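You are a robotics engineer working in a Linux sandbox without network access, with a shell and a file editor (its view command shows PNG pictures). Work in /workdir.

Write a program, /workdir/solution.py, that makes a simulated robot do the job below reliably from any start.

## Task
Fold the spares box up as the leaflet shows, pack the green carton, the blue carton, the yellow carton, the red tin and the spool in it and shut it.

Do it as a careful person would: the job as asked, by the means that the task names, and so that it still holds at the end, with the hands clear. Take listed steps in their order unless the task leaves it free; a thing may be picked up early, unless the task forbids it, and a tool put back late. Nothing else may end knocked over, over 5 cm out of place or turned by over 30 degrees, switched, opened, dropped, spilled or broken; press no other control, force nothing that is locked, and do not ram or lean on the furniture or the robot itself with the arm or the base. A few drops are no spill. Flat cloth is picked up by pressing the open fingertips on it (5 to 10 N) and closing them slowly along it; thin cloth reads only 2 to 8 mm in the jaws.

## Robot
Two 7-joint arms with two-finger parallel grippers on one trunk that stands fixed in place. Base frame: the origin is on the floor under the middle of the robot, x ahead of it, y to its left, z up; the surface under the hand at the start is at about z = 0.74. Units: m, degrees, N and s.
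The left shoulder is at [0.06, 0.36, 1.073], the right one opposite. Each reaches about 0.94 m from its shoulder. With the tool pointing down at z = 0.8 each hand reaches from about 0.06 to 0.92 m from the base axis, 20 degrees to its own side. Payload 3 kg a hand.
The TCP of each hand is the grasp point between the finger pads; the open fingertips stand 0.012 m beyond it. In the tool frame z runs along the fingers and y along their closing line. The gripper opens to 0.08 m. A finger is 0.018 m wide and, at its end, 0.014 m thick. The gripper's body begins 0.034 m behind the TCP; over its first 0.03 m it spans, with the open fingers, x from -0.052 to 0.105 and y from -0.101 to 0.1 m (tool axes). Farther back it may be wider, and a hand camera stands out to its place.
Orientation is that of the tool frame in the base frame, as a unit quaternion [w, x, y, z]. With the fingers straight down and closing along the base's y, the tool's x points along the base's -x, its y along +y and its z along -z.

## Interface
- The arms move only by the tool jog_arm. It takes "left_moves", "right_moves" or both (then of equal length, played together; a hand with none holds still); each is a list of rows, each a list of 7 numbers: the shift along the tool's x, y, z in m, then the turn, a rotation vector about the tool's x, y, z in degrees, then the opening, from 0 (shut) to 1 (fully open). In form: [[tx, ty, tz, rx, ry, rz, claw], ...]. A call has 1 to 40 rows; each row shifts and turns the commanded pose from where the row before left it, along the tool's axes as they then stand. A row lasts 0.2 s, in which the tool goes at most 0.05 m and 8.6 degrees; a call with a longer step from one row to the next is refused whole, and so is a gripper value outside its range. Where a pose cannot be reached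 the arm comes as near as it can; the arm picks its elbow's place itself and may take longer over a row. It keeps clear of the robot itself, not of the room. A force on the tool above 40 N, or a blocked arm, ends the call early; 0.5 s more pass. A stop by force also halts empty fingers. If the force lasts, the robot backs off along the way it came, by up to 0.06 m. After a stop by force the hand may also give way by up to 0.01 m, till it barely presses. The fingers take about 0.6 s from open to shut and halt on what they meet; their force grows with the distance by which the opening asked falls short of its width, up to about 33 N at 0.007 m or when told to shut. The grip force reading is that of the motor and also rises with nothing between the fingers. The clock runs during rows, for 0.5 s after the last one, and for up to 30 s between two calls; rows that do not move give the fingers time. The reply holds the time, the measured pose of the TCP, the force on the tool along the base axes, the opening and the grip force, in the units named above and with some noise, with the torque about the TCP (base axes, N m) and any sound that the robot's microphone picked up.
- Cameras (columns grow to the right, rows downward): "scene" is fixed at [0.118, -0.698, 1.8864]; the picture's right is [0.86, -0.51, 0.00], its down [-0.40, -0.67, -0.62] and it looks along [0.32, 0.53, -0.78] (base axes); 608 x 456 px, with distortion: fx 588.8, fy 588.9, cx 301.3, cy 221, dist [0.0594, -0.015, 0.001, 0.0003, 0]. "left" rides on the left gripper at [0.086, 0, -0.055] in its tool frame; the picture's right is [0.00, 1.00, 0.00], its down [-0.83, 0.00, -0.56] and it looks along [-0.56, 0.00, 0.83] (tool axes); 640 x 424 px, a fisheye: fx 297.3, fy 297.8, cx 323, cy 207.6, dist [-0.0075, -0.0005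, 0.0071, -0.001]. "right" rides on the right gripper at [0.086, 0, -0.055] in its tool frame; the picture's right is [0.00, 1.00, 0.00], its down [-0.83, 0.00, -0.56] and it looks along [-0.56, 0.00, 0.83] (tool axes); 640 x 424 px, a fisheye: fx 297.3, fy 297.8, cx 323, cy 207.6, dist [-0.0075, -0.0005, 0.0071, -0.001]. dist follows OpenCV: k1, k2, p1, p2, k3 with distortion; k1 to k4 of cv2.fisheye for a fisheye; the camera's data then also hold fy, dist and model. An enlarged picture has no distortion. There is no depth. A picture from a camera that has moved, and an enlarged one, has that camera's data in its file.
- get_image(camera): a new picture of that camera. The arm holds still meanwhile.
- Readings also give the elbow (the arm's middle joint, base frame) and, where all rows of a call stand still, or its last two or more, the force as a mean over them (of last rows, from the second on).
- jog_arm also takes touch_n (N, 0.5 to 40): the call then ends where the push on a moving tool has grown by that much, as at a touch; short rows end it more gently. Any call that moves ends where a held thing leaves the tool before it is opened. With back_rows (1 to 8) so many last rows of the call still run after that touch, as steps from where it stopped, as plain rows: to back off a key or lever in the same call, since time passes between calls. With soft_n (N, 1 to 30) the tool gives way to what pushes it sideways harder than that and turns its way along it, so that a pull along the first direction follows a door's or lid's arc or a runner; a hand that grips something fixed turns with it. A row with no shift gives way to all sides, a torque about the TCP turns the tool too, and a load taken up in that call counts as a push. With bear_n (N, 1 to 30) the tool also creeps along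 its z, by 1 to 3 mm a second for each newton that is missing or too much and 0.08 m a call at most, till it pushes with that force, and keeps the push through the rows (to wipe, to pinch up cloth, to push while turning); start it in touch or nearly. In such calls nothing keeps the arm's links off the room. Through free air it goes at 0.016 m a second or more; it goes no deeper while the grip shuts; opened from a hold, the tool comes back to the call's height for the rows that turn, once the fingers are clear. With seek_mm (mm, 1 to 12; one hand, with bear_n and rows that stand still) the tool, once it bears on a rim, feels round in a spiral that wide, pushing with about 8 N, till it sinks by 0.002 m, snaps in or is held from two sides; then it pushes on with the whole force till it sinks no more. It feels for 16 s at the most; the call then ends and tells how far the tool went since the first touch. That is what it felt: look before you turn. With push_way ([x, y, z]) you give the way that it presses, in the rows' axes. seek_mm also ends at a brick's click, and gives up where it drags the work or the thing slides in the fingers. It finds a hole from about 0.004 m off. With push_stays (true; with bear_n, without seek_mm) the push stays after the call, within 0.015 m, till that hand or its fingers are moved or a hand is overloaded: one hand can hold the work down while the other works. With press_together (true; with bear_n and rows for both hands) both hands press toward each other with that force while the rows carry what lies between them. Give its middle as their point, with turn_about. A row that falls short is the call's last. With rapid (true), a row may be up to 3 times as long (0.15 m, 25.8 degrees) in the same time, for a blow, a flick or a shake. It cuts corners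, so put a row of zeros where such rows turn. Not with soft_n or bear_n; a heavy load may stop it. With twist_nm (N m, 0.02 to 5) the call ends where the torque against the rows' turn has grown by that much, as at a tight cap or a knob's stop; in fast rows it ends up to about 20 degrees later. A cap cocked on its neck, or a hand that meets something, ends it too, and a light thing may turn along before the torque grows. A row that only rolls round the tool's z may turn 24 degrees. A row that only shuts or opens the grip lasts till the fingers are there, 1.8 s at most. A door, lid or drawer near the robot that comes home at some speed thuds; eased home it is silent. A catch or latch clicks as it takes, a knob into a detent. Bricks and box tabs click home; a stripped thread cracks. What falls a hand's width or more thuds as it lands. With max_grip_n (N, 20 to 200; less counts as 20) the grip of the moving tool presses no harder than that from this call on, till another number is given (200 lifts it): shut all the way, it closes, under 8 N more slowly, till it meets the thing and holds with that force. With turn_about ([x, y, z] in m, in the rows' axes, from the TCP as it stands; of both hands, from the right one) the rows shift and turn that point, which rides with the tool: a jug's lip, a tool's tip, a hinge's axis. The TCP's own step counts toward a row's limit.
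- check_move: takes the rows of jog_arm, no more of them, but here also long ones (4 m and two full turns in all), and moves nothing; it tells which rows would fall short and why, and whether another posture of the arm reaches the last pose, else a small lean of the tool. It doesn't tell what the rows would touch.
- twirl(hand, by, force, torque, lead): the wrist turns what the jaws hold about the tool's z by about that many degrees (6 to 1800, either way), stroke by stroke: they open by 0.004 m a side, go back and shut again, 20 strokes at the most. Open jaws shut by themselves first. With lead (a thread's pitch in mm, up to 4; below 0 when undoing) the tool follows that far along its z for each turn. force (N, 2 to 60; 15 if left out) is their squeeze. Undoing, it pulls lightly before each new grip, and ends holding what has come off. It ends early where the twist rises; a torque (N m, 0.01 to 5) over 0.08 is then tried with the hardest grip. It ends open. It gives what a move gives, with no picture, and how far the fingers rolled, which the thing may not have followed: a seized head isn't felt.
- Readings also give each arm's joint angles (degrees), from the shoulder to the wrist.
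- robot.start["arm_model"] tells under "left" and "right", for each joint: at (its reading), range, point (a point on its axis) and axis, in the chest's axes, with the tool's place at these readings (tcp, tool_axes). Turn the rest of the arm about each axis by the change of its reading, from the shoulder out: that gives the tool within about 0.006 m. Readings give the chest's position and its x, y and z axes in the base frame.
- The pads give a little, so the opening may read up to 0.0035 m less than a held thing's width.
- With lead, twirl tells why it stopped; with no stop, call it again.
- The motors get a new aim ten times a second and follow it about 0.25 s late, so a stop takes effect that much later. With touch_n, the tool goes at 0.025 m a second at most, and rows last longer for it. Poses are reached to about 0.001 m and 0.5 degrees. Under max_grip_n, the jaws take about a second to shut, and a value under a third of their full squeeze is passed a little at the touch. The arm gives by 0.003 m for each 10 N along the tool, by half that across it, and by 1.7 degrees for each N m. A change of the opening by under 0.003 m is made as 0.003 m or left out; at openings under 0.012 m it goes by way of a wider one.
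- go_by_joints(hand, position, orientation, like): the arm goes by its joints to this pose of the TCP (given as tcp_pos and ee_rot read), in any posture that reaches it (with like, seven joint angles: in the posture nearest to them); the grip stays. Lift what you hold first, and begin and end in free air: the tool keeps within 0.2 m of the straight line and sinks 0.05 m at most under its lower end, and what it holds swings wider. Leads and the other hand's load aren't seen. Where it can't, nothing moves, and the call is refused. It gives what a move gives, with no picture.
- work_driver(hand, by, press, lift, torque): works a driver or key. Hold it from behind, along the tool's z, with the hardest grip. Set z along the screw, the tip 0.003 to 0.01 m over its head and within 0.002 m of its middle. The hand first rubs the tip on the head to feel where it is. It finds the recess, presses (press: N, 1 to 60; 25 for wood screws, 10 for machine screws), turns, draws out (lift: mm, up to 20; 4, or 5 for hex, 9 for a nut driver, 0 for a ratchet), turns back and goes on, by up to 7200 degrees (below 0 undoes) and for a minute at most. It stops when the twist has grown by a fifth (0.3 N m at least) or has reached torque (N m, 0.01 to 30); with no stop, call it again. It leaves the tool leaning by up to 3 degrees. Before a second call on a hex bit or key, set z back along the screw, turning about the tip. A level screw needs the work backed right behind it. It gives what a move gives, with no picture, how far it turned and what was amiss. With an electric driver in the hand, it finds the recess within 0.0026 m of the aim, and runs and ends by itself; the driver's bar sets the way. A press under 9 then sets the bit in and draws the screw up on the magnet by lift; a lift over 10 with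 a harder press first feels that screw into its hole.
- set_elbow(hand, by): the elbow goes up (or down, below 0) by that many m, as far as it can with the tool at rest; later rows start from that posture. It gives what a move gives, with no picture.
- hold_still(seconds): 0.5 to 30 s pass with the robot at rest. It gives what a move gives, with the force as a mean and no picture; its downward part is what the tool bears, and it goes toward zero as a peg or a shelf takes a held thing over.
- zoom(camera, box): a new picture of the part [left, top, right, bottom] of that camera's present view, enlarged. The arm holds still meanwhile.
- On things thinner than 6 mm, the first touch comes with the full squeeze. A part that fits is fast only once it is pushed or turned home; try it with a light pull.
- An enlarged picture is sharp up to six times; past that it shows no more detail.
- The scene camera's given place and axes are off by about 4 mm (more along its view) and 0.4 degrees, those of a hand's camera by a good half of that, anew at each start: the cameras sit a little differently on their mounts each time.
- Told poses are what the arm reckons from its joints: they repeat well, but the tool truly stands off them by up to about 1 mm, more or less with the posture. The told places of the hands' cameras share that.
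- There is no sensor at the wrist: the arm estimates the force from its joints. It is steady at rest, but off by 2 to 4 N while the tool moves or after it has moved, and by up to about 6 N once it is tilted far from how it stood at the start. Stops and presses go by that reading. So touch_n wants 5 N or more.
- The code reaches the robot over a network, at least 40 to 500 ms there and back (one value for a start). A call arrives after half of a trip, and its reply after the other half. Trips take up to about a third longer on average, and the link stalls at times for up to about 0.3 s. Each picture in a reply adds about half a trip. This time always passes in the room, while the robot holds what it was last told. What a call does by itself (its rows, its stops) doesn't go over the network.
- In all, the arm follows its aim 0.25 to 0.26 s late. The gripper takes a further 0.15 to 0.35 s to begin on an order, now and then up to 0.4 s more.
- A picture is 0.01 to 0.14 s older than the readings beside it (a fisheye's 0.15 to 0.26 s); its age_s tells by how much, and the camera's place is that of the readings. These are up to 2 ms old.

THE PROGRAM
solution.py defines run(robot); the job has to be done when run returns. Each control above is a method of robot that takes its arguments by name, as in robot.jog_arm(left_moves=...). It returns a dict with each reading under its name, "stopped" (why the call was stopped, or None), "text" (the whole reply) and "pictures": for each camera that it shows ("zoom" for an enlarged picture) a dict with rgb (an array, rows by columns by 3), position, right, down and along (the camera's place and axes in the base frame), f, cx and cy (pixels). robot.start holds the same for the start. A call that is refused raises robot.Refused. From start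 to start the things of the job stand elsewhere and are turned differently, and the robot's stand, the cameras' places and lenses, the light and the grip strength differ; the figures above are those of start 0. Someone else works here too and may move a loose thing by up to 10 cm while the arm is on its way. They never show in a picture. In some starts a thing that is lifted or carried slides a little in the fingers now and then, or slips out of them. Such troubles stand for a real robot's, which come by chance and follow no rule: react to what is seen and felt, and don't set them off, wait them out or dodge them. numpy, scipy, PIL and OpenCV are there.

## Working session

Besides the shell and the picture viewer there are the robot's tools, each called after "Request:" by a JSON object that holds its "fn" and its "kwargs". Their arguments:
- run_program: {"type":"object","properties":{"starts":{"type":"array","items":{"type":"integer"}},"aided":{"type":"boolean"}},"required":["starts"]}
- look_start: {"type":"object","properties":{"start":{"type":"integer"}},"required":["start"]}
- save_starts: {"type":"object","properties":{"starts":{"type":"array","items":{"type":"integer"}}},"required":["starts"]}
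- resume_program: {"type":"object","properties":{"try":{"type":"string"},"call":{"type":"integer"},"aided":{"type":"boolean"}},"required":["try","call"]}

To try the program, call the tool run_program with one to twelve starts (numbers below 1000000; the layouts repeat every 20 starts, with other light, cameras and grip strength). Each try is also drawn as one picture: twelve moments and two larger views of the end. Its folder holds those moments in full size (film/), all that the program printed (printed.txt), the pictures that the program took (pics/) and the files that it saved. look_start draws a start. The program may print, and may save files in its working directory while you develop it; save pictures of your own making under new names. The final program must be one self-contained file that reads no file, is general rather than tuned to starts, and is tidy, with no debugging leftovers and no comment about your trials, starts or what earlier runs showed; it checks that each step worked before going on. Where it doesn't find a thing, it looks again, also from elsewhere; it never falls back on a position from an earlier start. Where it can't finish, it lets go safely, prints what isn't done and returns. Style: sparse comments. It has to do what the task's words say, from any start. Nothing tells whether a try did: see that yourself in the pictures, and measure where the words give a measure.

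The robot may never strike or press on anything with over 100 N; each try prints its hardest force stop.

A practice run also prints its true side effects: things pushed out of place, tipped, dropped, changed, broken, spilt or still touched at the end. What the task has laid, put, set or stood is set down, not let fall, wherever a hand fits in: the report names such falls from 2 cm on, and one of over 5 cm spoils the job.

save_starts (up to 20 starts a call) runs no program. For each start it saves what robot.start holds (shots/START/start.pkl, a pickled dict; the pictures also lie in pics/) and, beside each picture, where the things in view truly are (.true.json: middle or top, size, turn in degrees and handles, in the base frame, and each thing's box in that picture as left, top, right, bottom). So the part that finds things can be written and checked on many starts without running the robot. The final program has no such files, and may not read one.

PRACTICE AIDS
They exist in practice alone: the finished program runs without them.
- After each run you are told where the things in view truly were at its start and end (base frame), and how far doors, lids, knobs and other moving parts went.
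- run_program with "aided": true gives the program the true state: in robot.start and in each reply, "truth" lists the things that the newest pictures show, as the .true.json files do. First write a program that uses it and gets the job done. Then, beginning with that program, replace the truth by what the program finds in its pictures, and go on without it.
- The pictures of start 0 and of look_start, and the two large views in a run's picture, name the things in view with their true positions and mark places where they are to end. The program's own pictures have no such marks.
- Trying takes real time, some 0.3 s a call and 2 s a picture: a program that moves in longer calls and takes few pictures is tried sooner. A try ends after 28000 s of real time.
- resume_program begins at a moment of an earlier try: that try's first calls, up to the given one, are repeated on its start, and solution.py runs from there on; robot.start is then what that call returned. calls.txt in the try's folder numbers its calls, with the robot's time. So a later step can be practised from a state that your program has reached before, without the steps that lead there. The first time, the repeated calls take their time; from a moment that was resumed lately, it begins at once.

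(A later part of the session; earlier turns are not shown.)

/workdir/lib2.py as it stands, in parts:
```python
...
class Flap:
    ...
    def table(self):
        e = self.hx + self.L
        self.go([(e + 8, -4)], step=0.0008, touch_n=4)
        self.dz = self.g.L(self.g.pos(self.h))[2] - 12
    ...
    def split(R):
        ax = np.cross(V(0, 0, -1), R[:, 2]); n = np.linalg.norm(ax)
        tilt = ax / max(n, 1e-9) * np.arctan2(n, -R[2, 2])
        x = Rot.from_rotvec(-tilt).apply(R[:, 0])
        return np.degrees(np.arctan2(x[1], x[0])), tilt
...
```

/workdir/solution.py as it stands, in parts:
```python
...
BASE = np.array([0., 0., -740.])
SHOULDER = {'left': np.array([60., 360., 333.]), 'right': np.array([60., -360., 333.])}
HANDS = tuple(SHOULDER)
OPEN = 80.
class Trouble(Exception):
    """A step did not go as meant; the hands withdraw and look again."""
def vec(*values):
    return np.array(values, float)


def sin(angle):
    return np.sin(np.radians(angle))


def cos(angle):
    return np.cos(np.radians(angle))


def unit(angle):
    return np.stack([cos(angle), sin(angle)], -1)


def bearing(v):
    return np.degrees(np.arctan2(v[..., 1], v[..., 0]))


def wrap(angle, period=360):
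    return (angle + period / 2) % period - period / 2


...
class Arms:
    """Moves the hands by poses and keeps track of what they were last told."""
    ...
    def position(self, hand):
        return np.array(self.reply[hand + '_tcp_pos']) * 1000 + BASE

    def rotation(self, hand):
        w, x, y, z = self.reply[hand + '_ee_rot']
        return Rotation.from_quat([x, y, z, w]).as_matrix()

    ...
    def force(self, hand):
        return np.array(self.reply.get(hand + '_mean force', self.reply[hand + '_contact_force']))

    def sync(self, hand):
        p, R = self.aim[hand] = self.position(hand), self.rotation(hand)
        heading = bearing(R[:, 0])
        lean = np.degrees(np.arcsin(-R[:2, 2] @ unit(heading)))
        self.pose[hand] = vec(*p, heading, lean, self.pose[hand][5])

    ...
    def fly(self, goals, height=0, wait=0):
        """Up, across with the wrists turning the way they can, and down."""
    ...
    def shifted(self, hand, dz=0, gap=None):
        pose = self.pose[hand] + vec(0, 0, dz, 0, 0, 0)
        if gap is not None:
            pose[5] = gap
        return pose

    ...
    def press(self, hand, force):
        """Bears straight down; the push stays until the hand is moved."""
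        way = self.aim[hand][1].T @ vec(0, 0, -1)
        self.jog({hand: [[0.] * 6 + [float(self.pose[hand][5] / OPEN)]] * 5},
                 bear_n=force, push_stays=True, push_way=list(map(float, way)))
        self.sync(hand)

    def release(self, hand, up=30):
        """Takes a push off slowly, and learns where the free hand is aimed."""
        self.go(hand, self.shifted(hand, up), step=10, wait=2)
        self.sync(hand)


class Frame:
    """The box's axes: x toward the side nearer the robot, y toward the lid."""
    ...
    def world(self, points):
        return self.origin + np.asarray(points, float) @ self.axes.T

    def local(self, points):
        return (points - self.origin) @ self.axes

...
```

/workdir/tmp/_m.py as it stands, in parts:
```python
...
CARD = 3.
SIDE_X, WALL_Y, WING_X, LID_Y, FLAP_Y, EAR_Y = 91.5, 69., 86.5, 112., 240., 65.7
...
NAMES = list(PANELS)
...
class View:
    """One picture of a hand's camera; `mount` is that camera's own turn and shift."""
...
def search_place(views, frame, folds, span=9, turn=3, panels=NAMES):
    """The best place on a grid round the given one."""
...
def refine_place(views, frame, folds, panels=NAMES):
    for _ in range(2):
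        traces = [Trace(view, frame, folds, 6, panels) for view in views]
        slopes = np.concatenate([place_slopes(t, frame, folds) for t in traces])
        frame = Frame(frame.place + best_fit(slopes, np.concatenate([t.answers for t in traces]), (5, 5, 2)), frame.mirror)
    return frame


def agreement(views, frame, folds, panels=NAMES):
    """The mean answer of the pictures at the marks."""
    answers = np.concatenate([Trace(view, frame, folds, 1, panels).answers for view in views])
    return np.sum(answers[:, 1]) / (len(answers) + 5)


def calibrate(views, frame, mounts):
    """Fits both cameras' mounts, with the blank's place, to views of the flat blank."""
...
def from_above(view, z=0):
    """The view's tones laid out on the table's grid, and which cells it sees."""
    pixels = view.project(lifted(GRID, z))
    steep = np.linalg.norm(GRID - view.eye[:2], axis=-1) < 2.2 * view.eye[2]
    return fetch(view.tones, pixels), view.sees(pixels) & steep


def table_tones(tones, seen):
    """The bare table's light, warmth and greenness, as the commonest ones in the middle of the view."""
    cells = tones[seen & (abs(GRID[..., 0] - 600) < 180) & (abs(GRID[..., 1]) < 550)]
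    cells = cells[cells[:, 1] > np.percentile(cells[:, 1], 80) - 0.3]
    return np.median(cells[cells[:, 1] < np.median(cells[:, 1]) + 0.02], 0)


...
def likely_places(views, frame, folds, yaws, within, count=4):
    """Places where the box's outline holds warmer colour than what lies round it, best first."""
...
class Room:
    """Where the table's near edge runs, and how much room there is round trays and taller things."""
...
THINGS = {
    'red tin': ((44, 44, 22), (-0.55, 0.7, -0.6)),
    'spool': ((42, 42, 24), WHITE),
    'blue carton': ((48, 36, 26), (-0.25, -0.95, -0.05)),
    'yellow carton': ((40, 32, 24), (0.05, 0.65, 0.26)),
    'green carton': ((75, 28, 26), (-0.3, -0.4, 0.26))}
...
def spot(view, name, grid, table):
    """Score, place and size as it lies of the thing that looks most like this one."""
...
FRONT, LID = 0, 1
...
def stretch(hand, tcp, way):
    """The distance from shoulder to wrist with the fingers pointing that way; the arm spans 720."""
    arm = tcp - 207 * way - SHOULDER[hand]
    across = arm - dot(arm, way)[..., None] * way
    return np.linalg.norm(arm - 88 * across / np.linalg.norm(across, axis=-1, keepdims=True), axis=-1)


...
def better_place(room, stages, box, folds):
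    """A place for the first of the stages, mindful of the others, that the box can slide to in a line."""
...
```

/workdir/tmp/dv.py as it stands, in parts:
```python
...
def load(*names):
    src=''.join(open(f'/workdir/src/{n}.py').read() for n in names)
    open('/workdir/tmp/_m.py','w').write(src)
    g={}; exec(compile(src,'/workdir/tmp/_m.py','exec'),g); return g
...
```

```bash
cd /workdir && cat > src/h_folder.py <<'EOF'


class Finger:
    """A hand working at one panel, led by its fingertips' inner corner: (outward, height, lean)."""

    def __init__(self, arms, box, hand, heading, aside=0, gap=OPEN):
        self.arms, self.box, self.hand, self.heading, self.gap = arms, box, hand, heading, gap
        self.origin, self.out = vec(0, aside, 1), vec(*unit(heading), 0)

    def pose(self, x, z, lean=0):
        return self.box.pose(self.origin + x * self.out + (0, 0, z), self.heading, lean, self.gap, -9)

    def go(self, points, **options):
        return self.arms.go(self.hand, *(self.pose(*p) for p in points), **options)

    def push(self):
        return self.arms.force(self.hand) @ self.box.axes @ self.out

    def feel_table(self, x):
        for _ in range(3):
            self.go([(x, 4.5)])
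            if self.go([(x, -5)], step=0.8, touch_n=4):
                height = self.arms.position(self.hand)[2] - 12
                if abs(height - 1) < 2.5:
                    self.origin[2] = height
                    return
        raise Trouble('the table was not felt where it should be')

    def preload(self, edge, force):
        """Presses on the cut edge of a flat panel; tells how far in the finger is aimed."""
        self.go([(edge + 4, SKIM)], step=3, wait=2)
        idle, depth = self.push(), 4
        while True:
            self.go([(edge - depth, SKIM)], step=2, wait=3)
            missing = force - (self.push() - idle)
            if missing < 1.5 or depth > 11:
                return depth
            depth += min(3, missing / 1.6)

    def turn_up(self, hinge, length, start, end, leaning=((45, 110), (0, 20))):
        """Folds a panel from `start` to `end`; a flat one is first lifted by friction on its edge."""
        edge, depth = hinge + length, 4
        if start < 6:
            self.feel_table(edge + 9)
            depth = self.preload(edge, 12)
            self.go([(hinge - depth + length * (cos(a) - a / 480), SKIM + length * sin(a)) for a in (8, 16, 24, 32)])
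            self.go([(edge + 7, 0.4 * length), (edge + 7, 4)])
            depth = min(self.preload(edge, 7), 9)

        def arc(angle):
            lean = np.interp(angle, *leaning)
            if angle < 90 - lean:
                point = length * unit(angle) + 1.5 * unit(angle - 90) - np.interp(angle, (10, 80), (6, 9)) * unit(90 - lean)
            else:
                point = (length - np.interp(angle, (120, 170), (9, 6))) * unit(angle) + 1.5 * unit(angle - 90)
            return hinge + point[0] - np.interp(angle, (30, 80), (depth, 1)), max(1.5 + point[1], SKIM), lean

        first = max(18 if length < 60 else 9, start - 10)
        if start >= 6:
            self.go([(edge + 9, arc(first)[1])])
        self.go([arc(a) for a in (*np.arange(first, end, 9), end)], step=8 if length < 60 else 12)
        self.go([arc(a) for a in np.arange(end - 15, 0.45 * end - 15, -18)], step=15)
        self.go([(edge + 9, length + 30, 10)])

    def flatten(self, hinge, length, start, end):
        """Presses a raised panel over onto its neighbour, so that it will stay upright."""
        def arc(angle):
            x, z = (length - 7) * unit(angle) + 1.5 * unit(angle - 90)
            return hinge + x, 1.5 + z, np.interp(angle, (120, 165), (15, 0))

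        x, z, lean = arc(start - 10)
        self.go([(x + 12, length + 20, lean), (x + 12, z, lean)])
        self.go([arc(a) for a in (*np.arange(start - 10, end, 15), end)], step=8, wait=1)
        self.go([arc(a) for a in (160, 140, 120, 100, 80, 65)] + [(hinge + 20, length + 30, 15)], step=12)


SKIM = 2.2


class Folder:
    """The hand work on the box; `box` and `folds` are kept up to date by looking."""

    def hand(self, role):
        return HANDS[::self.box.mirror][role]

    def finger(self, role, *args):
        return Finger(self.arms, self.box, self.hand(role), *args)

    def hold(self, role, point, heading, lean, force, gap=OPEN, other=None):
        """Pins the box with the fingertips, while the other hand goes to watch and sees that it is still there."""
        arms, hand = self.arms, self.hand(role)

        def above(height):
            return self.box.pose(vec(*point) + (0, 0, height), heading, lean, gap, 9)

        arms.fly({hand: above(75), **({} if other is None else {self.hand(1 - role): other})})
        if arms.go(hand, above(4), touch_n=12):
            raise Trouble('the holding hand met something early')
        arms.go(hand, above(-1), step=0.8)
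        arms.press(hand, force)
        if arms.force(hand)[2] < force - 7:
            raise Trouble('the holding hand found no support')
        if other is not None:
            self.confirm(self.hand(1 - role))

    def let_go(self, role):
        self.arms.release(self.hand(role), 20)
        self.arms.go(self.hand(role), self.arms.shifted(self.hand(role), 55))

    def slide(self, goal):
        """Slides the box over the table with the fingertips on its floor."""
        arms, start = self.arms, self.box
        role = min((FRONT, LID), key=lambda r: max(
            stretch(self.hand(r), f.world((0, 0, 15)), vec(0, 0, -1)) for f in (start, goal)))
        hand, heading = self.hand(role), 180 * role - 90
        self.park(self.hand(1 - role))
        self.hold(role, (0, 9 - 18 * (role == FRONT), CARD), heading, 0, 10)
        step = goal.place - start.place
        arms.go(hand, arms.pose[hand] + (*step[:2], 0, step[2], 0, 0), step=6, turn=1.5, bear_n=10)
        arms.sync(hand)
        self.box = goal
        self.let_go(role)

    def raise_side(self, name):
        role = FRONT if name == 'near side' else LID
        watch = self.finger(role, 180 * role).pose(125, 150)
        self.hold(1 - role, (-50 * cos(180 * role), 0, CARD), 180 - 180 * role, 20, 26, other=watch)
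        finger = self.finger(role, 180 * role)
        finger.go([(142, 50)])
        finger.turn_up(SIDE_X, 41.8, self.folds[name], 160)
        self.let_go(1 - role)

    def turn_ear(self, name):
        """Swings an ear in with one finger and pinches it back against its side."""
        sx, sy = (1 if 'near' in name else -1), (1 if 'back' in name else -1)
        role, arms, gap = (LID if sy > 0 else FRONT), self.arms, 44
        hand = self.hand(role)
        self.hold(1 - role, (0, -sy * 145, CARD), -sy * 90, 10, 22, other=self.box.pose((sx * 30, sy * 110, 170), sy * 90, 0, gap))

        def at(x, y, angle, lean, z=8, gap=gap):
            return self.box.pose((sx * x, sy * y, z), bearing(unit(angle) * (sx, sy)), lean, gap, -9)

        def swing(angle, off=0, z=8):
            radius, ahead = (33.25 - gap / 2, 1.5 + off) if angle <= 90 else (33.25, 1.5)
            x, y = (SIDE_X, EAR_Y) + radius * unit(angle + 90) + ahead * unit(angle)
            return at(x + gap / 2 * (angle > 90), y, min(angle, 90), 14 - max(angle - 90, 0) / 8, z)

        arms.fly({hand: swing(0, 30, 75)})
        arms.go(hand, swing(0, 30), swing(0, 12))
        arms.go(hand, *map(swing, (*range(0, 91, 10), 100, 115, 130)), at(SIDE_X, 30, 90, 8), step=10)
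        arms.go(hand, at(87, 30, 90, 8, gap=21), wait=2)
        arms.go(hand, at(SIDE_X, 30, 90, 8), wait=2)
        arms.go(hand, *map(swing, (130, 110, 90)), swing(90, 12), swing(90, 12, 75), step=15)
        self.let_go(1 - role)

    def raise_front(self):
        self.hold(LID, (0, 15, CARD), 90, 8, 26, other=self.finger(FRONT, -90).pose(165, 150))
        finger = self.finger(FRONT, -90)
        finger.go([(171, 100)])
        finger.turn_up(WALL_Y, 93.2, self.folds['front'], 90, ((20, 70), (0, 25)))
        self.let_go(LID)

    def roll_front(self):
        """Rolls the wall top and the inner wall over the ears, and draws the tabs to their slots."""
        arms, hand, gap = self.arms, self.hand(FRONT), 44
        self.hold(LID, (0, 180, CARD), 90, 15, 22, other=self.box.pose((0, -150, 170), -90, 0, gap))

        def at(y, z):
            return self.box.pose((0, y - gap / 2, z), 0, 0, gap)

        def roll(front, inner, radius=36):
            def out(angle):
                return unit(180 - angle)
            top = min(max(inner - front - 12, 0.7 * (inner - front)), 90)
            point = (-WALL_Y, 1.5) + 43 * out(front) + 7 * out(front + top) + 1.5 * out(inner - 90)
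            if inner < 109:
                return at(*point + 40 * out(inner) - (40.5 - radius) * out(109) - (13.5, 0))
            if inner <= 180:
                return at(*point + radius * out(inner) - (13.5, 0))
            return at(*point + np.interp(inner, (180, 230), (radius - 13.5, 28)) * out(inner))

        arms.fly({hand: at(-172, 130)})
        over = [at(-80, 80), at(-68, 76), at(-59, 68), at(-55, 59), at(-54, 48), at(-54, 44)]
        first = max(self.folds['front'] - 8, 14)
        arms.go(hand, at(-172, 93 * sin(first) + 2))
        arms.go(hand, *(roll(a, a + 14, 33) for a in np.linspace(first, 77, 6)), *over[:3], step=12)
        arms.go(hand, *over[3:], step=6)
        arms.go(hand, *over[-2::-1], at(-135, 76), step=12)
        arms.go(hand, *(roll(*a) for a in ((47, 86), (55, 100), (62, 114), (69, 128), (76, 141), (80, 160),
                                           (82, 180), (83, 195), (84, 210), (85, 225))), step=6)
        self.let_go(LID)
        self.pinch_front(((35, 22), (22, 22)))

    def pinch_front(self, first=()):
        arms, hand = self.arms, self.hand(FRONT)
        for gap, z in (*first, (32, 14), (30, 8), (16, 8), (4, 9), (30, 8)):
            arms.go(hand, self.box.pose((0, -65.5, z), 0, 0, gap), step=5, wait=2)
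        arms.go(hand, arms.shifted(hand, 80))

    def seat_front(self):
        """Presses the wall top down, which drives the tabs home."""
        arms, hand = self.arms, self.hand(FRONT)
        arms.fly({hand: self.box.pose((0, -65, 90), -90), self.hand(LID): self.box.pose((0, 170, 200), 90)})
        if arms.go(hand, self.box.pose((0, -65, 53), -90), touch_n=12):
            raise Trouble('the front wall stands too high')
        arms.go(hand, self.box.pose((0, -65, 36), -90), step=0.8, wait=2)
        self.let_go(FRONT)

    def wing_finger(self, name, hold_x):
        role = FRONT if name == 'near wing' else LID
        watch = self.finger(role, 180 * role, 188, 28).pose(125, 150)
        self.hold(1 - role, (-hold_x * cos(180 * role), 188, CARD), 180 - 180 * role, 20, 26, 28, watch)
        return role, self.finger(role, 180 * role, 188, 28)

    def raise_wing(self, name):
        role, finger = self.wing_finger(name, 50)
        finger.go([(130, 45)])
        finger.turn_up(WING_X, 34.3, self.folds[name], 126)
        self.let_go(1 - role)

    def crease_wing(self, name):
        other = 'near wing' if name == 'far wing' else 'far wing'
        role, finger = self.wing_finger(name, 82 if self.folds[other] < 10 else 66)
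        finger.flatten(WING_X, 34.3, self.folds[name], 170)
        self.let_go(1 - role)

    def raise_flap(self):
        """Folds the flap only part way: sprung against the front wall it keeps the lid shut."""
        self.hold(FRONT, (0, 150, CARD), -90, 20, 26, other=self.finger(LID, 90).pose(280, 150))
        finger = self.finger(LID, 90)
        finger.go([(283, 45)])
        finger.turn_up(FLAP_Y, 34, self.folds['flap'], 117, ((45, 110), (0, 25)))
        self.let_go(FRONT)

    def raise_lid(self):
        self.hold(FRONT, (0, -35, CARD), -90, 18, 24, other=self.finger(LID, 90).pose(280, 190))
        finger, flap = self.finger(LID, 90), self.folds['flap']
        if self.folds['back'] + self.folds['lid'] < 5:
            finger.go([(285, 45, 15), (285, 10, 15)])
            finger.go([(*(WALL_Y, 1.5) + 43 * unit(a) + 128 * unit(a + b) + 10 * unit(a + b + c) + 1.5 * unit(a + b + c - 90), 15)
                       for a, b, c in ((0, 0, flap - 10), (0, 0, flap + 10), (4, 3, flap + 17), (10, 6, flap + 20),
                                       (18, 9, flap + 23), (26, 11, flap + 23))], step=15)
            finger.go([(240, 80, 18), (265, 45, 22)])
        else:
            finger.go([(280, 45, 22)])
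        finger.go([(265, 10, 22)], wait=2)
        finger.go([(*(WALL_Y, 1.5) + (171 - np.interp(a, (10, 40, 90), (3, 9, 16))) * unit(a)
                    + np.interp(a, (6, 20, 68), (8, 12, 2)) * unit(a - 90), 22)
                   for a in (6, 10, 14, 18, 22, 26, 32, 38, 44, 50, 58, 66, 74, 82, 90, 96, 102)], step=20)
        finger.go([(100, 160, 22), (160, 135, 22), (220, 105, 22), (265, 105, 22), (265, 190, 10)], step=25)
        self.let_go(FRONT)

    def shut_lid(self):
        """Swings the lid over, guides the flap behind the front wall and presses the lid home."""
        arms = self.arms
        self.hold(FRONT, (0, -64, 47), -90, 33, 26, other=self.finger(LID, 90).pose(250, 200))
        pusher, guide = self.finger(LID, 90), self.finger(FRONT, -90)

        def at(back, lid, radius):
            clear = 1.5 + np.interp(back + lid, (20, 68), (12, 0))
            return (*(WALL_Y, 0.5) + 43 * unit(back) + radius * unit(back + lid) + clear * unit(back + lid - 90), 22)

        back, lid = self.folds['back'], self.folds['lid']
        x, z, lean = at(back, lid, 122)
        pusher.go([(265, 170, 22), (265, z - 8, 22), (x + 12, z - 8, 22)])
        swing = ((36, 4, 122), (45, 6, 120), (55, 9, 118), (70, 11, 116), (82, 12, 112), (88, 20, 104), (89, 30, 92), (89, 40, 80))
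        pusher.go([at(*s) for s in swing if s[0] + s[1] > back + lid], step=15)
        arms.release(guide.hand, 22)
        guide.go([(105, 60, 25)], wait=1)
        pusher.go([at(89, 50, 70), at(89, 60, 62), at(89, 68, 58)], step=8)
        guide.go([(100, 51, 8)])
        guide.go([(57, 51, 8)], step=4, wait=1)
        pusher.go([at(89, 74, 58), at(89, 80, 58)], step=3, wait=1)
        guide.go([(90, 54, 8), (170, 120, 8)])
        pusher.go([at(89, 86, 58), at(89, 92, 58)], step=3, wait=1)
        arms.go(pusher.hand, arms.shifted(pusher.hand, 20), step=3)
        arms.go(pusher.hand, arms.shifted(pusher.hand, 100))
EOF
cat > src/i_job.py <<'EOF'


EARS = ('near front ear', 'far front ear', 'near back ear', 'far back ear')
TABLE = np.stack(np.meshgrid(np.arange(240, 950, 2.5), np.arange(-720, 720, 2.5), indexing='ij'), -1)


class Job(Folder):
    def __init__(self, robot):
        self.robot, self.arms = robot, Arms(robot)
        self.mounts = {hand: np.zeros(6) for hand in HANDS}
        self.folds = dict.fromkeys(NAMES[1:], 0.)
        self.box = self.room = None
        self.table, self.things = {}, {}

    def snap(self, hand):
        return View(hand, self.robot.get_image(camera=hand)['pictures'][hand], self.mounts[hand])

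    def views_from(self, poses):
        self.arms.fly(poses, wait=2)
        return [self.snap(hand) for hand in poses]

    def overview(self, x, y, z, turn=0):
        return self.views_from({hand: vec(x, s * y, z, 180 - s * turn, 0, OPEN) for hand, s in zip(HANDS, (1, -1))})

    def park(self, hand):
        self.arms.fly({hand: vec(430, SHOULDER[hand][1], 270, self.arms.pose[hand][3], 0, OPEN)})

    def watch(self, heading, y=10, z=200):
        """Both hands look at the box, facing each other."""
        return self.views_from({self.hand(role): self.box.pose((*(0, y) + 125 * unit(h), z), h)
                                for role, h in ((FRONT, heading), (LID, heading + 180))})

    def survey(self):
        views = self.overview(540, 260, 340, 10) + self.overview(370, 190, 380)
        self.table = {view.hand: table_tones(*from_above(view)) for view in views[2:]}
        for name in THINGS:
            self.things[name] = max((spot(v, name, TABLE, self.table[v.hand]) for v in views), key=lambda s: s[0])[1:]
        self.room = Room(views, [place for place, _ in self.things.values()])
        boxes = likely_places(views[2:], Frame((560, 0, 0), 1), {}, np.arange(0, 360, 4), 330)
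        boxes = [refine_place(views, search_place(views[2:], box, {}), {}) for box in boxes]
        box = max(boxes, key=lambda box: agreement(views, box, {}))
        self.box = Frame(box.place, 1 if cos(box.place[2]) < 0 else -1)
        views += self.watch(-90)
        self.box = calibrate(views, self.box, self.mounts)

    def make_room(self, *stages):
        for _ in range(3):
            goal = better_place(self.room, stages, self.box, self.folds)
            if goal is None:
                return
            self.slide(goal)
            self.look(-90)

    def step(self, what, stance, done, act, tries=4):
        """Looks, acts and looks again until the step is seen to be done."""
        for attempt in range(tries + 1):
            try:
                self.look(*stance)
                if done():
                    return
                if attempt < tries:
                    act()
            except Trouble as trouble:
                print(f'{what}: {trouble}')
                self.withdraw()
        raise Trouble(f'could not {what}')

    def withdraw(self):
        for hand in HANDS:
            self.arms.release(hand, 25)
            self.arms.go(hand, self.arms.shifted(hand, 60))

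    def fold_up(self):
        folds = self.folds
        self.make_room('sides', 'ears', 'front')
        for name in ('near side', 'far side'):
            self.step(f'raise the {name}', (0,), lambda: folds[name] > 74, lambda: self.raise_side(name))
        self.make_room('ears', 'front')
        for name in EARS:
            self.step(f'turn in the {name}', (-90,), lambda: folds[name] > 72, lambda: self.turn_ear(name))
        self.make_room('front')
        self.step('raise the front wall', (-90,), lambda: folds['front'] > 22, self.raise_front)
        self.step('roll the front wall', (-90,), lambda: folds['front'] > 80 and folds['top'] + folds['inner'] > 165, self.roll_front)
        self.step('seat the front wall', (-90,), lambda: folds['top'] > 86, self.seat_front)
        self.make_room('wings', 'lid')
        for name in ('far wing', 'near wing'):
            self.step(f'raise the {name}', (0, 160), lambda: folds[name] > 40, lambda: self.raise_wing(name))
            self.step(f'crease the {name}', (0, 160), lambda: folds[name] > 81, lambda: self.crease_wing(name))
        self.make_room('lid')
        self.step('fold the flap', (-90, 120), lambda: folds['flap'] > 42, self.raise_flap)
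        self.step('raise the lid', (-90, 90, 240), lambda: folds['back'] > 20, self.raise_lid)

    def shut(self):
        self.step('shut the lid', (-90, 70, 240), lambda: self.folds['lid'] > 85, self.shut_lid, 2)
EOF
cat > src/z_dev.py <<'EOF'


import pickle, sys, os, copy
TRUE = {'front': 'front wall', 'top': 'wall top', 'inner': 'inner wall', 'back': 'back wall', 'lid': 'lid', 'flap': 'lid flap'}
def true_name(n, m):
    if n in TRUE: return 'spares box ' + TRUE[n]
    side, part = n.split(' ', 1)
    return 'spares box ' + ('right ' if (side == 'near') == (m > 0) else 'left ') + ('lid wing' if part == 'wing' else part)
def abbr(n): return ''.join(w[0] for w in n.split()) if ' ' in n else n[:3]

class Spy:
    def __init__(self, robot):
        self.robot, self.start, self.calls, self.T, self.job = robot, robot.start, RESUME[1] if RESUME else 0, {}, None
        self.Refused = robot.Refused
        self.log = open('trace.txt', 'w'); self.last = {}; self.eat(robot.start)
    def eat(self, r):
        self.T.update({t['name']: t for t in r.get('truth', [])}); self.r = r
    def truth(self):
        b = self.T['spares box']; m = self.job.box.mirror
        return Frame((b['centre'][0] * 1000, b['centre'][1] * 1000, b['yaw']), m), {n: self.T.get(true_name(n, m), {}).get('now', 0.) for n in NAMES[1:]}
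    def __getattr__(self, name):
        def call(**kw):
            r = getattr(self.robot, name)(**kw); self.calls += 1; self.eat(r)
            f, who = sys._getframe(1), []
            while f and len(who) < 2:
                if f.f_code.co_name not in ('jog', 'follow', 'go', 'snap', '<listcomp>', 'views_from', 'grip', '<lambda>'): who.append(f'{f.f_code.co_name}:{f.f_lineno}')
                f = f.f_back
            s = f"{self.calls} t{r.get('t', 0):.0f} {name[:3]} {'<'.join(who)}"; box = self.job and self.job.box
            if box and name == 'jog_arm':
                for h in HANDS:
                    if h + '_moves' in kw:
                        p = np.array(r[h + '_tcp_pos']) * 1000 + BASE; F = np.array(r.get(h + '_mean force', r[h + '_contact_force']))
                        s += f" {h[0]}{np.round(box.local(p), 1).tolist()} e{np.round((p - self.job.arms.aim[h][0]) @ box.axes, 1).tolist()} F{np.round(F @ box.axes).astype(int).tolist()} g{r[h + '_finger_gap'] * 1000:.0f}"
                if self.T:
                    tb, tf = self.truth()
                    s += ' |' + ''.join(f' {abbr(n)}={a:.0f}' for n, a in tf.items() if abs(a - self.last.get(n, 0)) > 1.5)
                    self.last.update({n: a for n, a in tf.items() if abs(a - self.last.get(n, 0)) > 1.5})
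                    d = box.local(tb.origin); s += f" box[{d[0]:.0f},{d[1]:.0f},{wrap(tb.place[2] - box.place[2]):.0f}]" + (f" tilt{self.T['spares box']['tilt']}" if self.T['spares box']['tilt'] else '')
            if r.get('stopped'): s += ' STOP ' + str(r['stopped'])[:150]
            for l in r['text'].split('\n'):
                if 'reach' in l or 'sound' in l.lower() or 'click' in l or 'thud' in l: s += ' // ' + l[:200]
            print(s.replace(', ', ','), file=self.log, flush=True)
            return r
        return call

class Dev(Job):
    looks = []
    def record(self, tag, views):
        a = self.arms; tb, tf = self.robot.truth() if self.robot.T and self.box else (None, None)
        self.looks.append(dict(tag=tag, call=self.robot.calls, pics=[(v.hand, v.picture) for v in views], mounts=copy.deepcopy(self.mounts),
                               hands={h: (a.position(h), a.rotation(h), a.gap(h)) for h in HANDS}, table=self.table,
                               place=tb and tb.place, folds=tf, mirror=self.box and self.box.mirror, was=(self.box and self.box.place, dict(self.folds)),
                               T={k: v for k, v in self.robot.T.items() if 'now' not in v}))
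    def look(self, *stance):
        views = self.watch(*stance); self.record(('look', stance), views)
        self.box, folds = self.robot.truth(); self.folds.update(folds); self.mark()
    def confirm(self, hand):
        self.arms.go(hand, self.arms.pose[hand], wait=1)
        self.record(('confirm',), [self.snap(hand)])
        self.box = self.robot.truth()[0]
    def mark(self):
        self.states[self.robot.calls] = copy.deepcopy({k: v for k, v in self.__dict__.items() if k not in ('robot', 'arms', 'states', 'room', 'box')} | {'place': self.box.place, 'mirror': self.box.mirror, 'arms_': (self.arms.aim, self.arms.pose)})
    def step(self, what, stance, done, act, tries=4):
        def act2():
            c = self.robot.calls; act()
            if self.robot.T: print(c, what, '->', ' '.join(f'{abbr(n)}={a:.0f}' for n, a in self.robot.truth()[1].items() if abs(a - self.folds[n]) > 2))
        Job.step(self, what, stance, done, act2, min(tries, TRIES))
    def slide(self, goal):
        c = self.robot.calls; p = self.box.place; Job.slide(self, goal)
        if self.robot.T: print(c, 'slide', p.round().tolist(), goal.place.round().tolist(), self.robot.truth()[0].place.round().tolist())

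def run(robot):
    spy = Spy(robot); job = spy.job = Dev(spy); job.states = {}
    try:
        if RESUME:
            S = pickle.load(open(f'/workdir/runs/{RESUME[0]}/looks.pkl', 'rb')); st = S['states'][RESUME[1]]
            job.room = Room.__new__(Room); job.room.__dict__.update(S['room'])
            job.box = Frame(st.pop('place'), st.pop('mirror')); job.arms.aim, job.arms.pose = st.pop('arms_'); job.__dict__.update(st)
        else:
            job.survey()
        main(job)
    finally:
        pickle.dump(dict(looks=job.looks, states=job.states, room=job.room and job.room.__dict__), open('looks.pkl', 'wb'))
EOF
cat > build.sh <<'EOF'
#!/bin/bash
# ./build.sh dev 'RESUME' 'main body'   |   ./build.sh
cd /workdir
if [ "$1" = dev ]; then
  cat src/[a-m]_*.py src/z_dev.py > solution.py
  printf '\nRESUME = %s\nTRIES = %s\ndef main(job):\n    %s\n' "${2:-None}" "${TRIES:-2}" "${3:-job.fold_up(); job.shut()}" >> solution.py
else cat src/[a-n]_*.py > solution.py; fi
python3 -c "import solution"
EOF
chmod +x build.sh; ./build.sh dev
```

```text
(no output)
```

Request:
{"fn": "run_program", "kwargs": {"starts": [57], "aided": true}}

```text
start 57: the program crashed; ended at 109 s after 45 calls; force stops 0; side effects: none; picture: runs/052_start57/film.png
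truly, at the start (base frame, m): spares box middle [0.598, 0.043, 0.741], turned -152.0 degrees; green carton middle [0.48, 0.426, 0.757], turned 83.0 degrees; spares box inside top [0.599, 0.042, 0.743], turned -152.0 degrees; blue carton middle [0.559, 0.416, 0.757], turned 83.0 degrees; yellow carton middle [0.634, 0.406, 0.756], turned 83.0 degrees; red tin middle [0.521, -0.347, 0.755], turned -3.0 degrees; spool middle [0.516, -0.447, 0.756], turned -3.0 degrees; grey spares tray middle [0.555, 0.416, 0.747], turned 83.0 degrees; spares box lid middle [0.681, -0.113, 0.741], turned to -0.0 degrees (shut 90.0, open 0.0); spares box right lid wing middle [0.591, -0.163, 0.741], turned to 0.0 degrees (shut 90.0, open 0.0); spares box lid flap middle [0.718, -0.184, 0.741], turned to 0.0 degrees (shut 90.0, open 0.0); spares box back wall middle [0.64, -0.037, 0.741], turned to -0.0 degrees (shut 90.0, open 0.0); spares box right back ear middle [0.54, -0.089, 0.741], turned to 0.0 degrees (shut 90.0, open 0.0); spares box left lid wing middle [0.773, -0.067, 0.741], turned to 0.0 degrees (shut 90.0, open 0.0); spares box inner wall middle [0.532, 0.167, 0.741], turned to -0.0 degrees (shut 90.0, open 0.0); spares box left front ear middle [0.654, 0.178, 0.741], turned to -0.0 degrees (shut 90.0, open 0.0)
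truly, at the end (base frame, m): spares box middle [0.582, 0.056, 0.741], turned -162.0 degrees; green carton middle [0.48, 0.426, 0.757], turned 83.0 degrees; spares box inside top [0.582, 0.054, 0.743], turned -162.0 degrees; blue carton middle [0.559, 0.416, 0.757], turned 83.0 degrees; yellow carton middle [0.634, 0.406, 0.756], turned 83.0 degrees; red tin middle [0.521, -0.347, 0.755], turned -3.0 degrees; spool middle [0.516, -0.447, 0.756], turned -3.0 degrees; spares box back wall middle [0.609, -0.031, 0.741], turned to 0.0 degrees (shut 90.0, open 0.0); spares box left back ear middle [0.717, 0.004, 0.742], turned to 0.1 degrees (shut 90.0, open 0.0); spares box left side middle [0.69, 0.09, 0.742], turned to 0.1 degrees (shut 90.0, open 0.0); spares box lid middle [0.635, -0.112, 0.742], turned to -0.0 degrees (shut 90.0, open 0.0); spares box right back ear middle [0.501, -0.064, 0.742], turned to 0.1 degrees (shut 90.0, open 0.0); spares box front wall middle [0.554, 0.143, 0.742], turned to 0.0 degrees (shut 90.0, open 0.0); spares box right side middle [0.474, 0.022, 0.742], turned to 0.1 degrees (shut 90.0, open 0.0); spares box left lid wing middle [0.734, -0.084, 0.742], turned to 0.0 degrees (shut 90.0, open 0.0); spares box wall top middle [0.547, 0.166, 0.742], turned to -0.0 degrees (shut 90.0, open 0.0)
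truly, parts that move: spares box lid turns from 90 (shut) to 0 (open) degrees: -0 at the start, -0 to -0 on the way, -0 at the end; spares box right lid wing turns from 90 (shut) to 0 (open) degrees: 0 at the start, 0 to 0 on the way, 0 at the end; spares box lid flap turns from 90 (shut) to 0 (open) degrees: 0 at the start, 0 to 0 on the way, 0 at the end; spares box back wall turns from 90 (shut) to 0 (open) degrees: -0 at the start, -0 to -0 on the way, 0 at the end; spares box right back ear turns from 90 (shut) to 0 (open) degrees: 0 at the start, 0 to 0.1 on the way, 0.1 at the end; spares box left lid wing turns from 90 (shut) to 0 (open) degrees: 0 at the start, 0 to 0 on the way, 0 at the end; spares box inner wall turns from 90 (shut) to 0 (open) degrees: -0 at the start, -0 to -0 on the way, -0 at the end; spares box left front ear turns from 90 (shut) to 0 (open) degrees: -0 at the start, -0 to -0 on the way, 0 at the end
ile "solution.py", line 1000, in watch
    return self.views_from({self.hand(role): self.box.pose((*(0, y) + 125 * unit(h), z), h)
           ~~~~~~~~~~~~~~~^^^^^^^^^^^^^^^^^^^^^^^^^^^^^^^^^^^^^^^^^^^^^^^^^^^^^^^^^^^^^^^^^
                            for role, h in ((FRONT, heading), (LID, heading + 180))})
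                            ^^^^^^^^^^^^^^^^^^^^^^^^^^^^^^^^^^^^^^^^^^^^^^^^^^^^^^^^^
  File "solution.py", line 989, in views_from
    self.arms.fly(poses, wait=2)
    ~~~~~~~~~~~~~^^^^^^^^^^^^^^^
  File "solution.py", line 144, in fly
    self.follow(paths, wait=wait, unwind=True)
    ~~~~~~~~~~~^^^^^^^^^^^^^^^^^^^^^^^^^^^^^^^
  File "solution.py", line 132, in follow
    return self.jog(rows, **options)
           ~~~~~~~~^^^^^^^^^^^^^^^^^
  File "solution.py", line 113, in jog
    raise Trouble(stopped or 'a pose was out of reach')
<run_path>.Trouble: stopped in row 13 (left hand): the arm was blocked (arm near the other arm); the commanded pose is now the measured one

During handling of the above exception, another exception occurred:

Traceback (most recent call last):
  File "solution.py", line 1145, in run
    main(job)
    ~~~~^^^^^
  File "solution.py", line 1152, in main
    job.fold_up(); job.shut()
    ~~~~~~~~~~~^^
  File "solution.py", line 1047, in fold_up
    self.step(f'raise the {name}', (0,), lambda: folds[name] > 74, lambda: self.raise_side(name))
    ~~~~~~~~~^^^^^^^^^^^^^^^^^^^^^^^^^^^^^^^^^^^^^^^^^^^^^^^^^^^^^^^^^^^^^^^^^^^^^^^^^^^^^^^^^^^^
  File "solution.py", line 1131, in step
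    Job.step(self, what, stance, done, act2, min(tries, TRIES))
    ~~~~~~~~^^^^^^^^^^^^^^^^^^^^^^^^^^^^^^^^^^^^^^^^^^^^^^^^^^^
  File "solution.py", line 1035, in step
    self.withdraw()
    ~~~~~~~~~~~~~^^
  File "solution.py", line 1041, in withdraw
    self.arms.go(hand, self.arms.shifted(hand, 60))
    ~~~~~~~~~~~~^^^^^^^^^^^^^^^^^^^^^^^^^^^^^^^^^^^
  File "solution.py", line 135, in go
    return self.follow({hand: poses}, **options)
           ~~~~~~~~~~~^^^^^^^^^^^^^^^^^^^^^^^^^^
  File "solution.py", line 132, in follow
    return self.jog(rows, **options)
           ~~~~~~~~^^^^^^^^^^^^^^^^^
  File "solution.py", line 113, in jog
    raise Trouble(stopped or 'a pose was out of reach')
<run_path>.Trouble: a pose was out of reach
```

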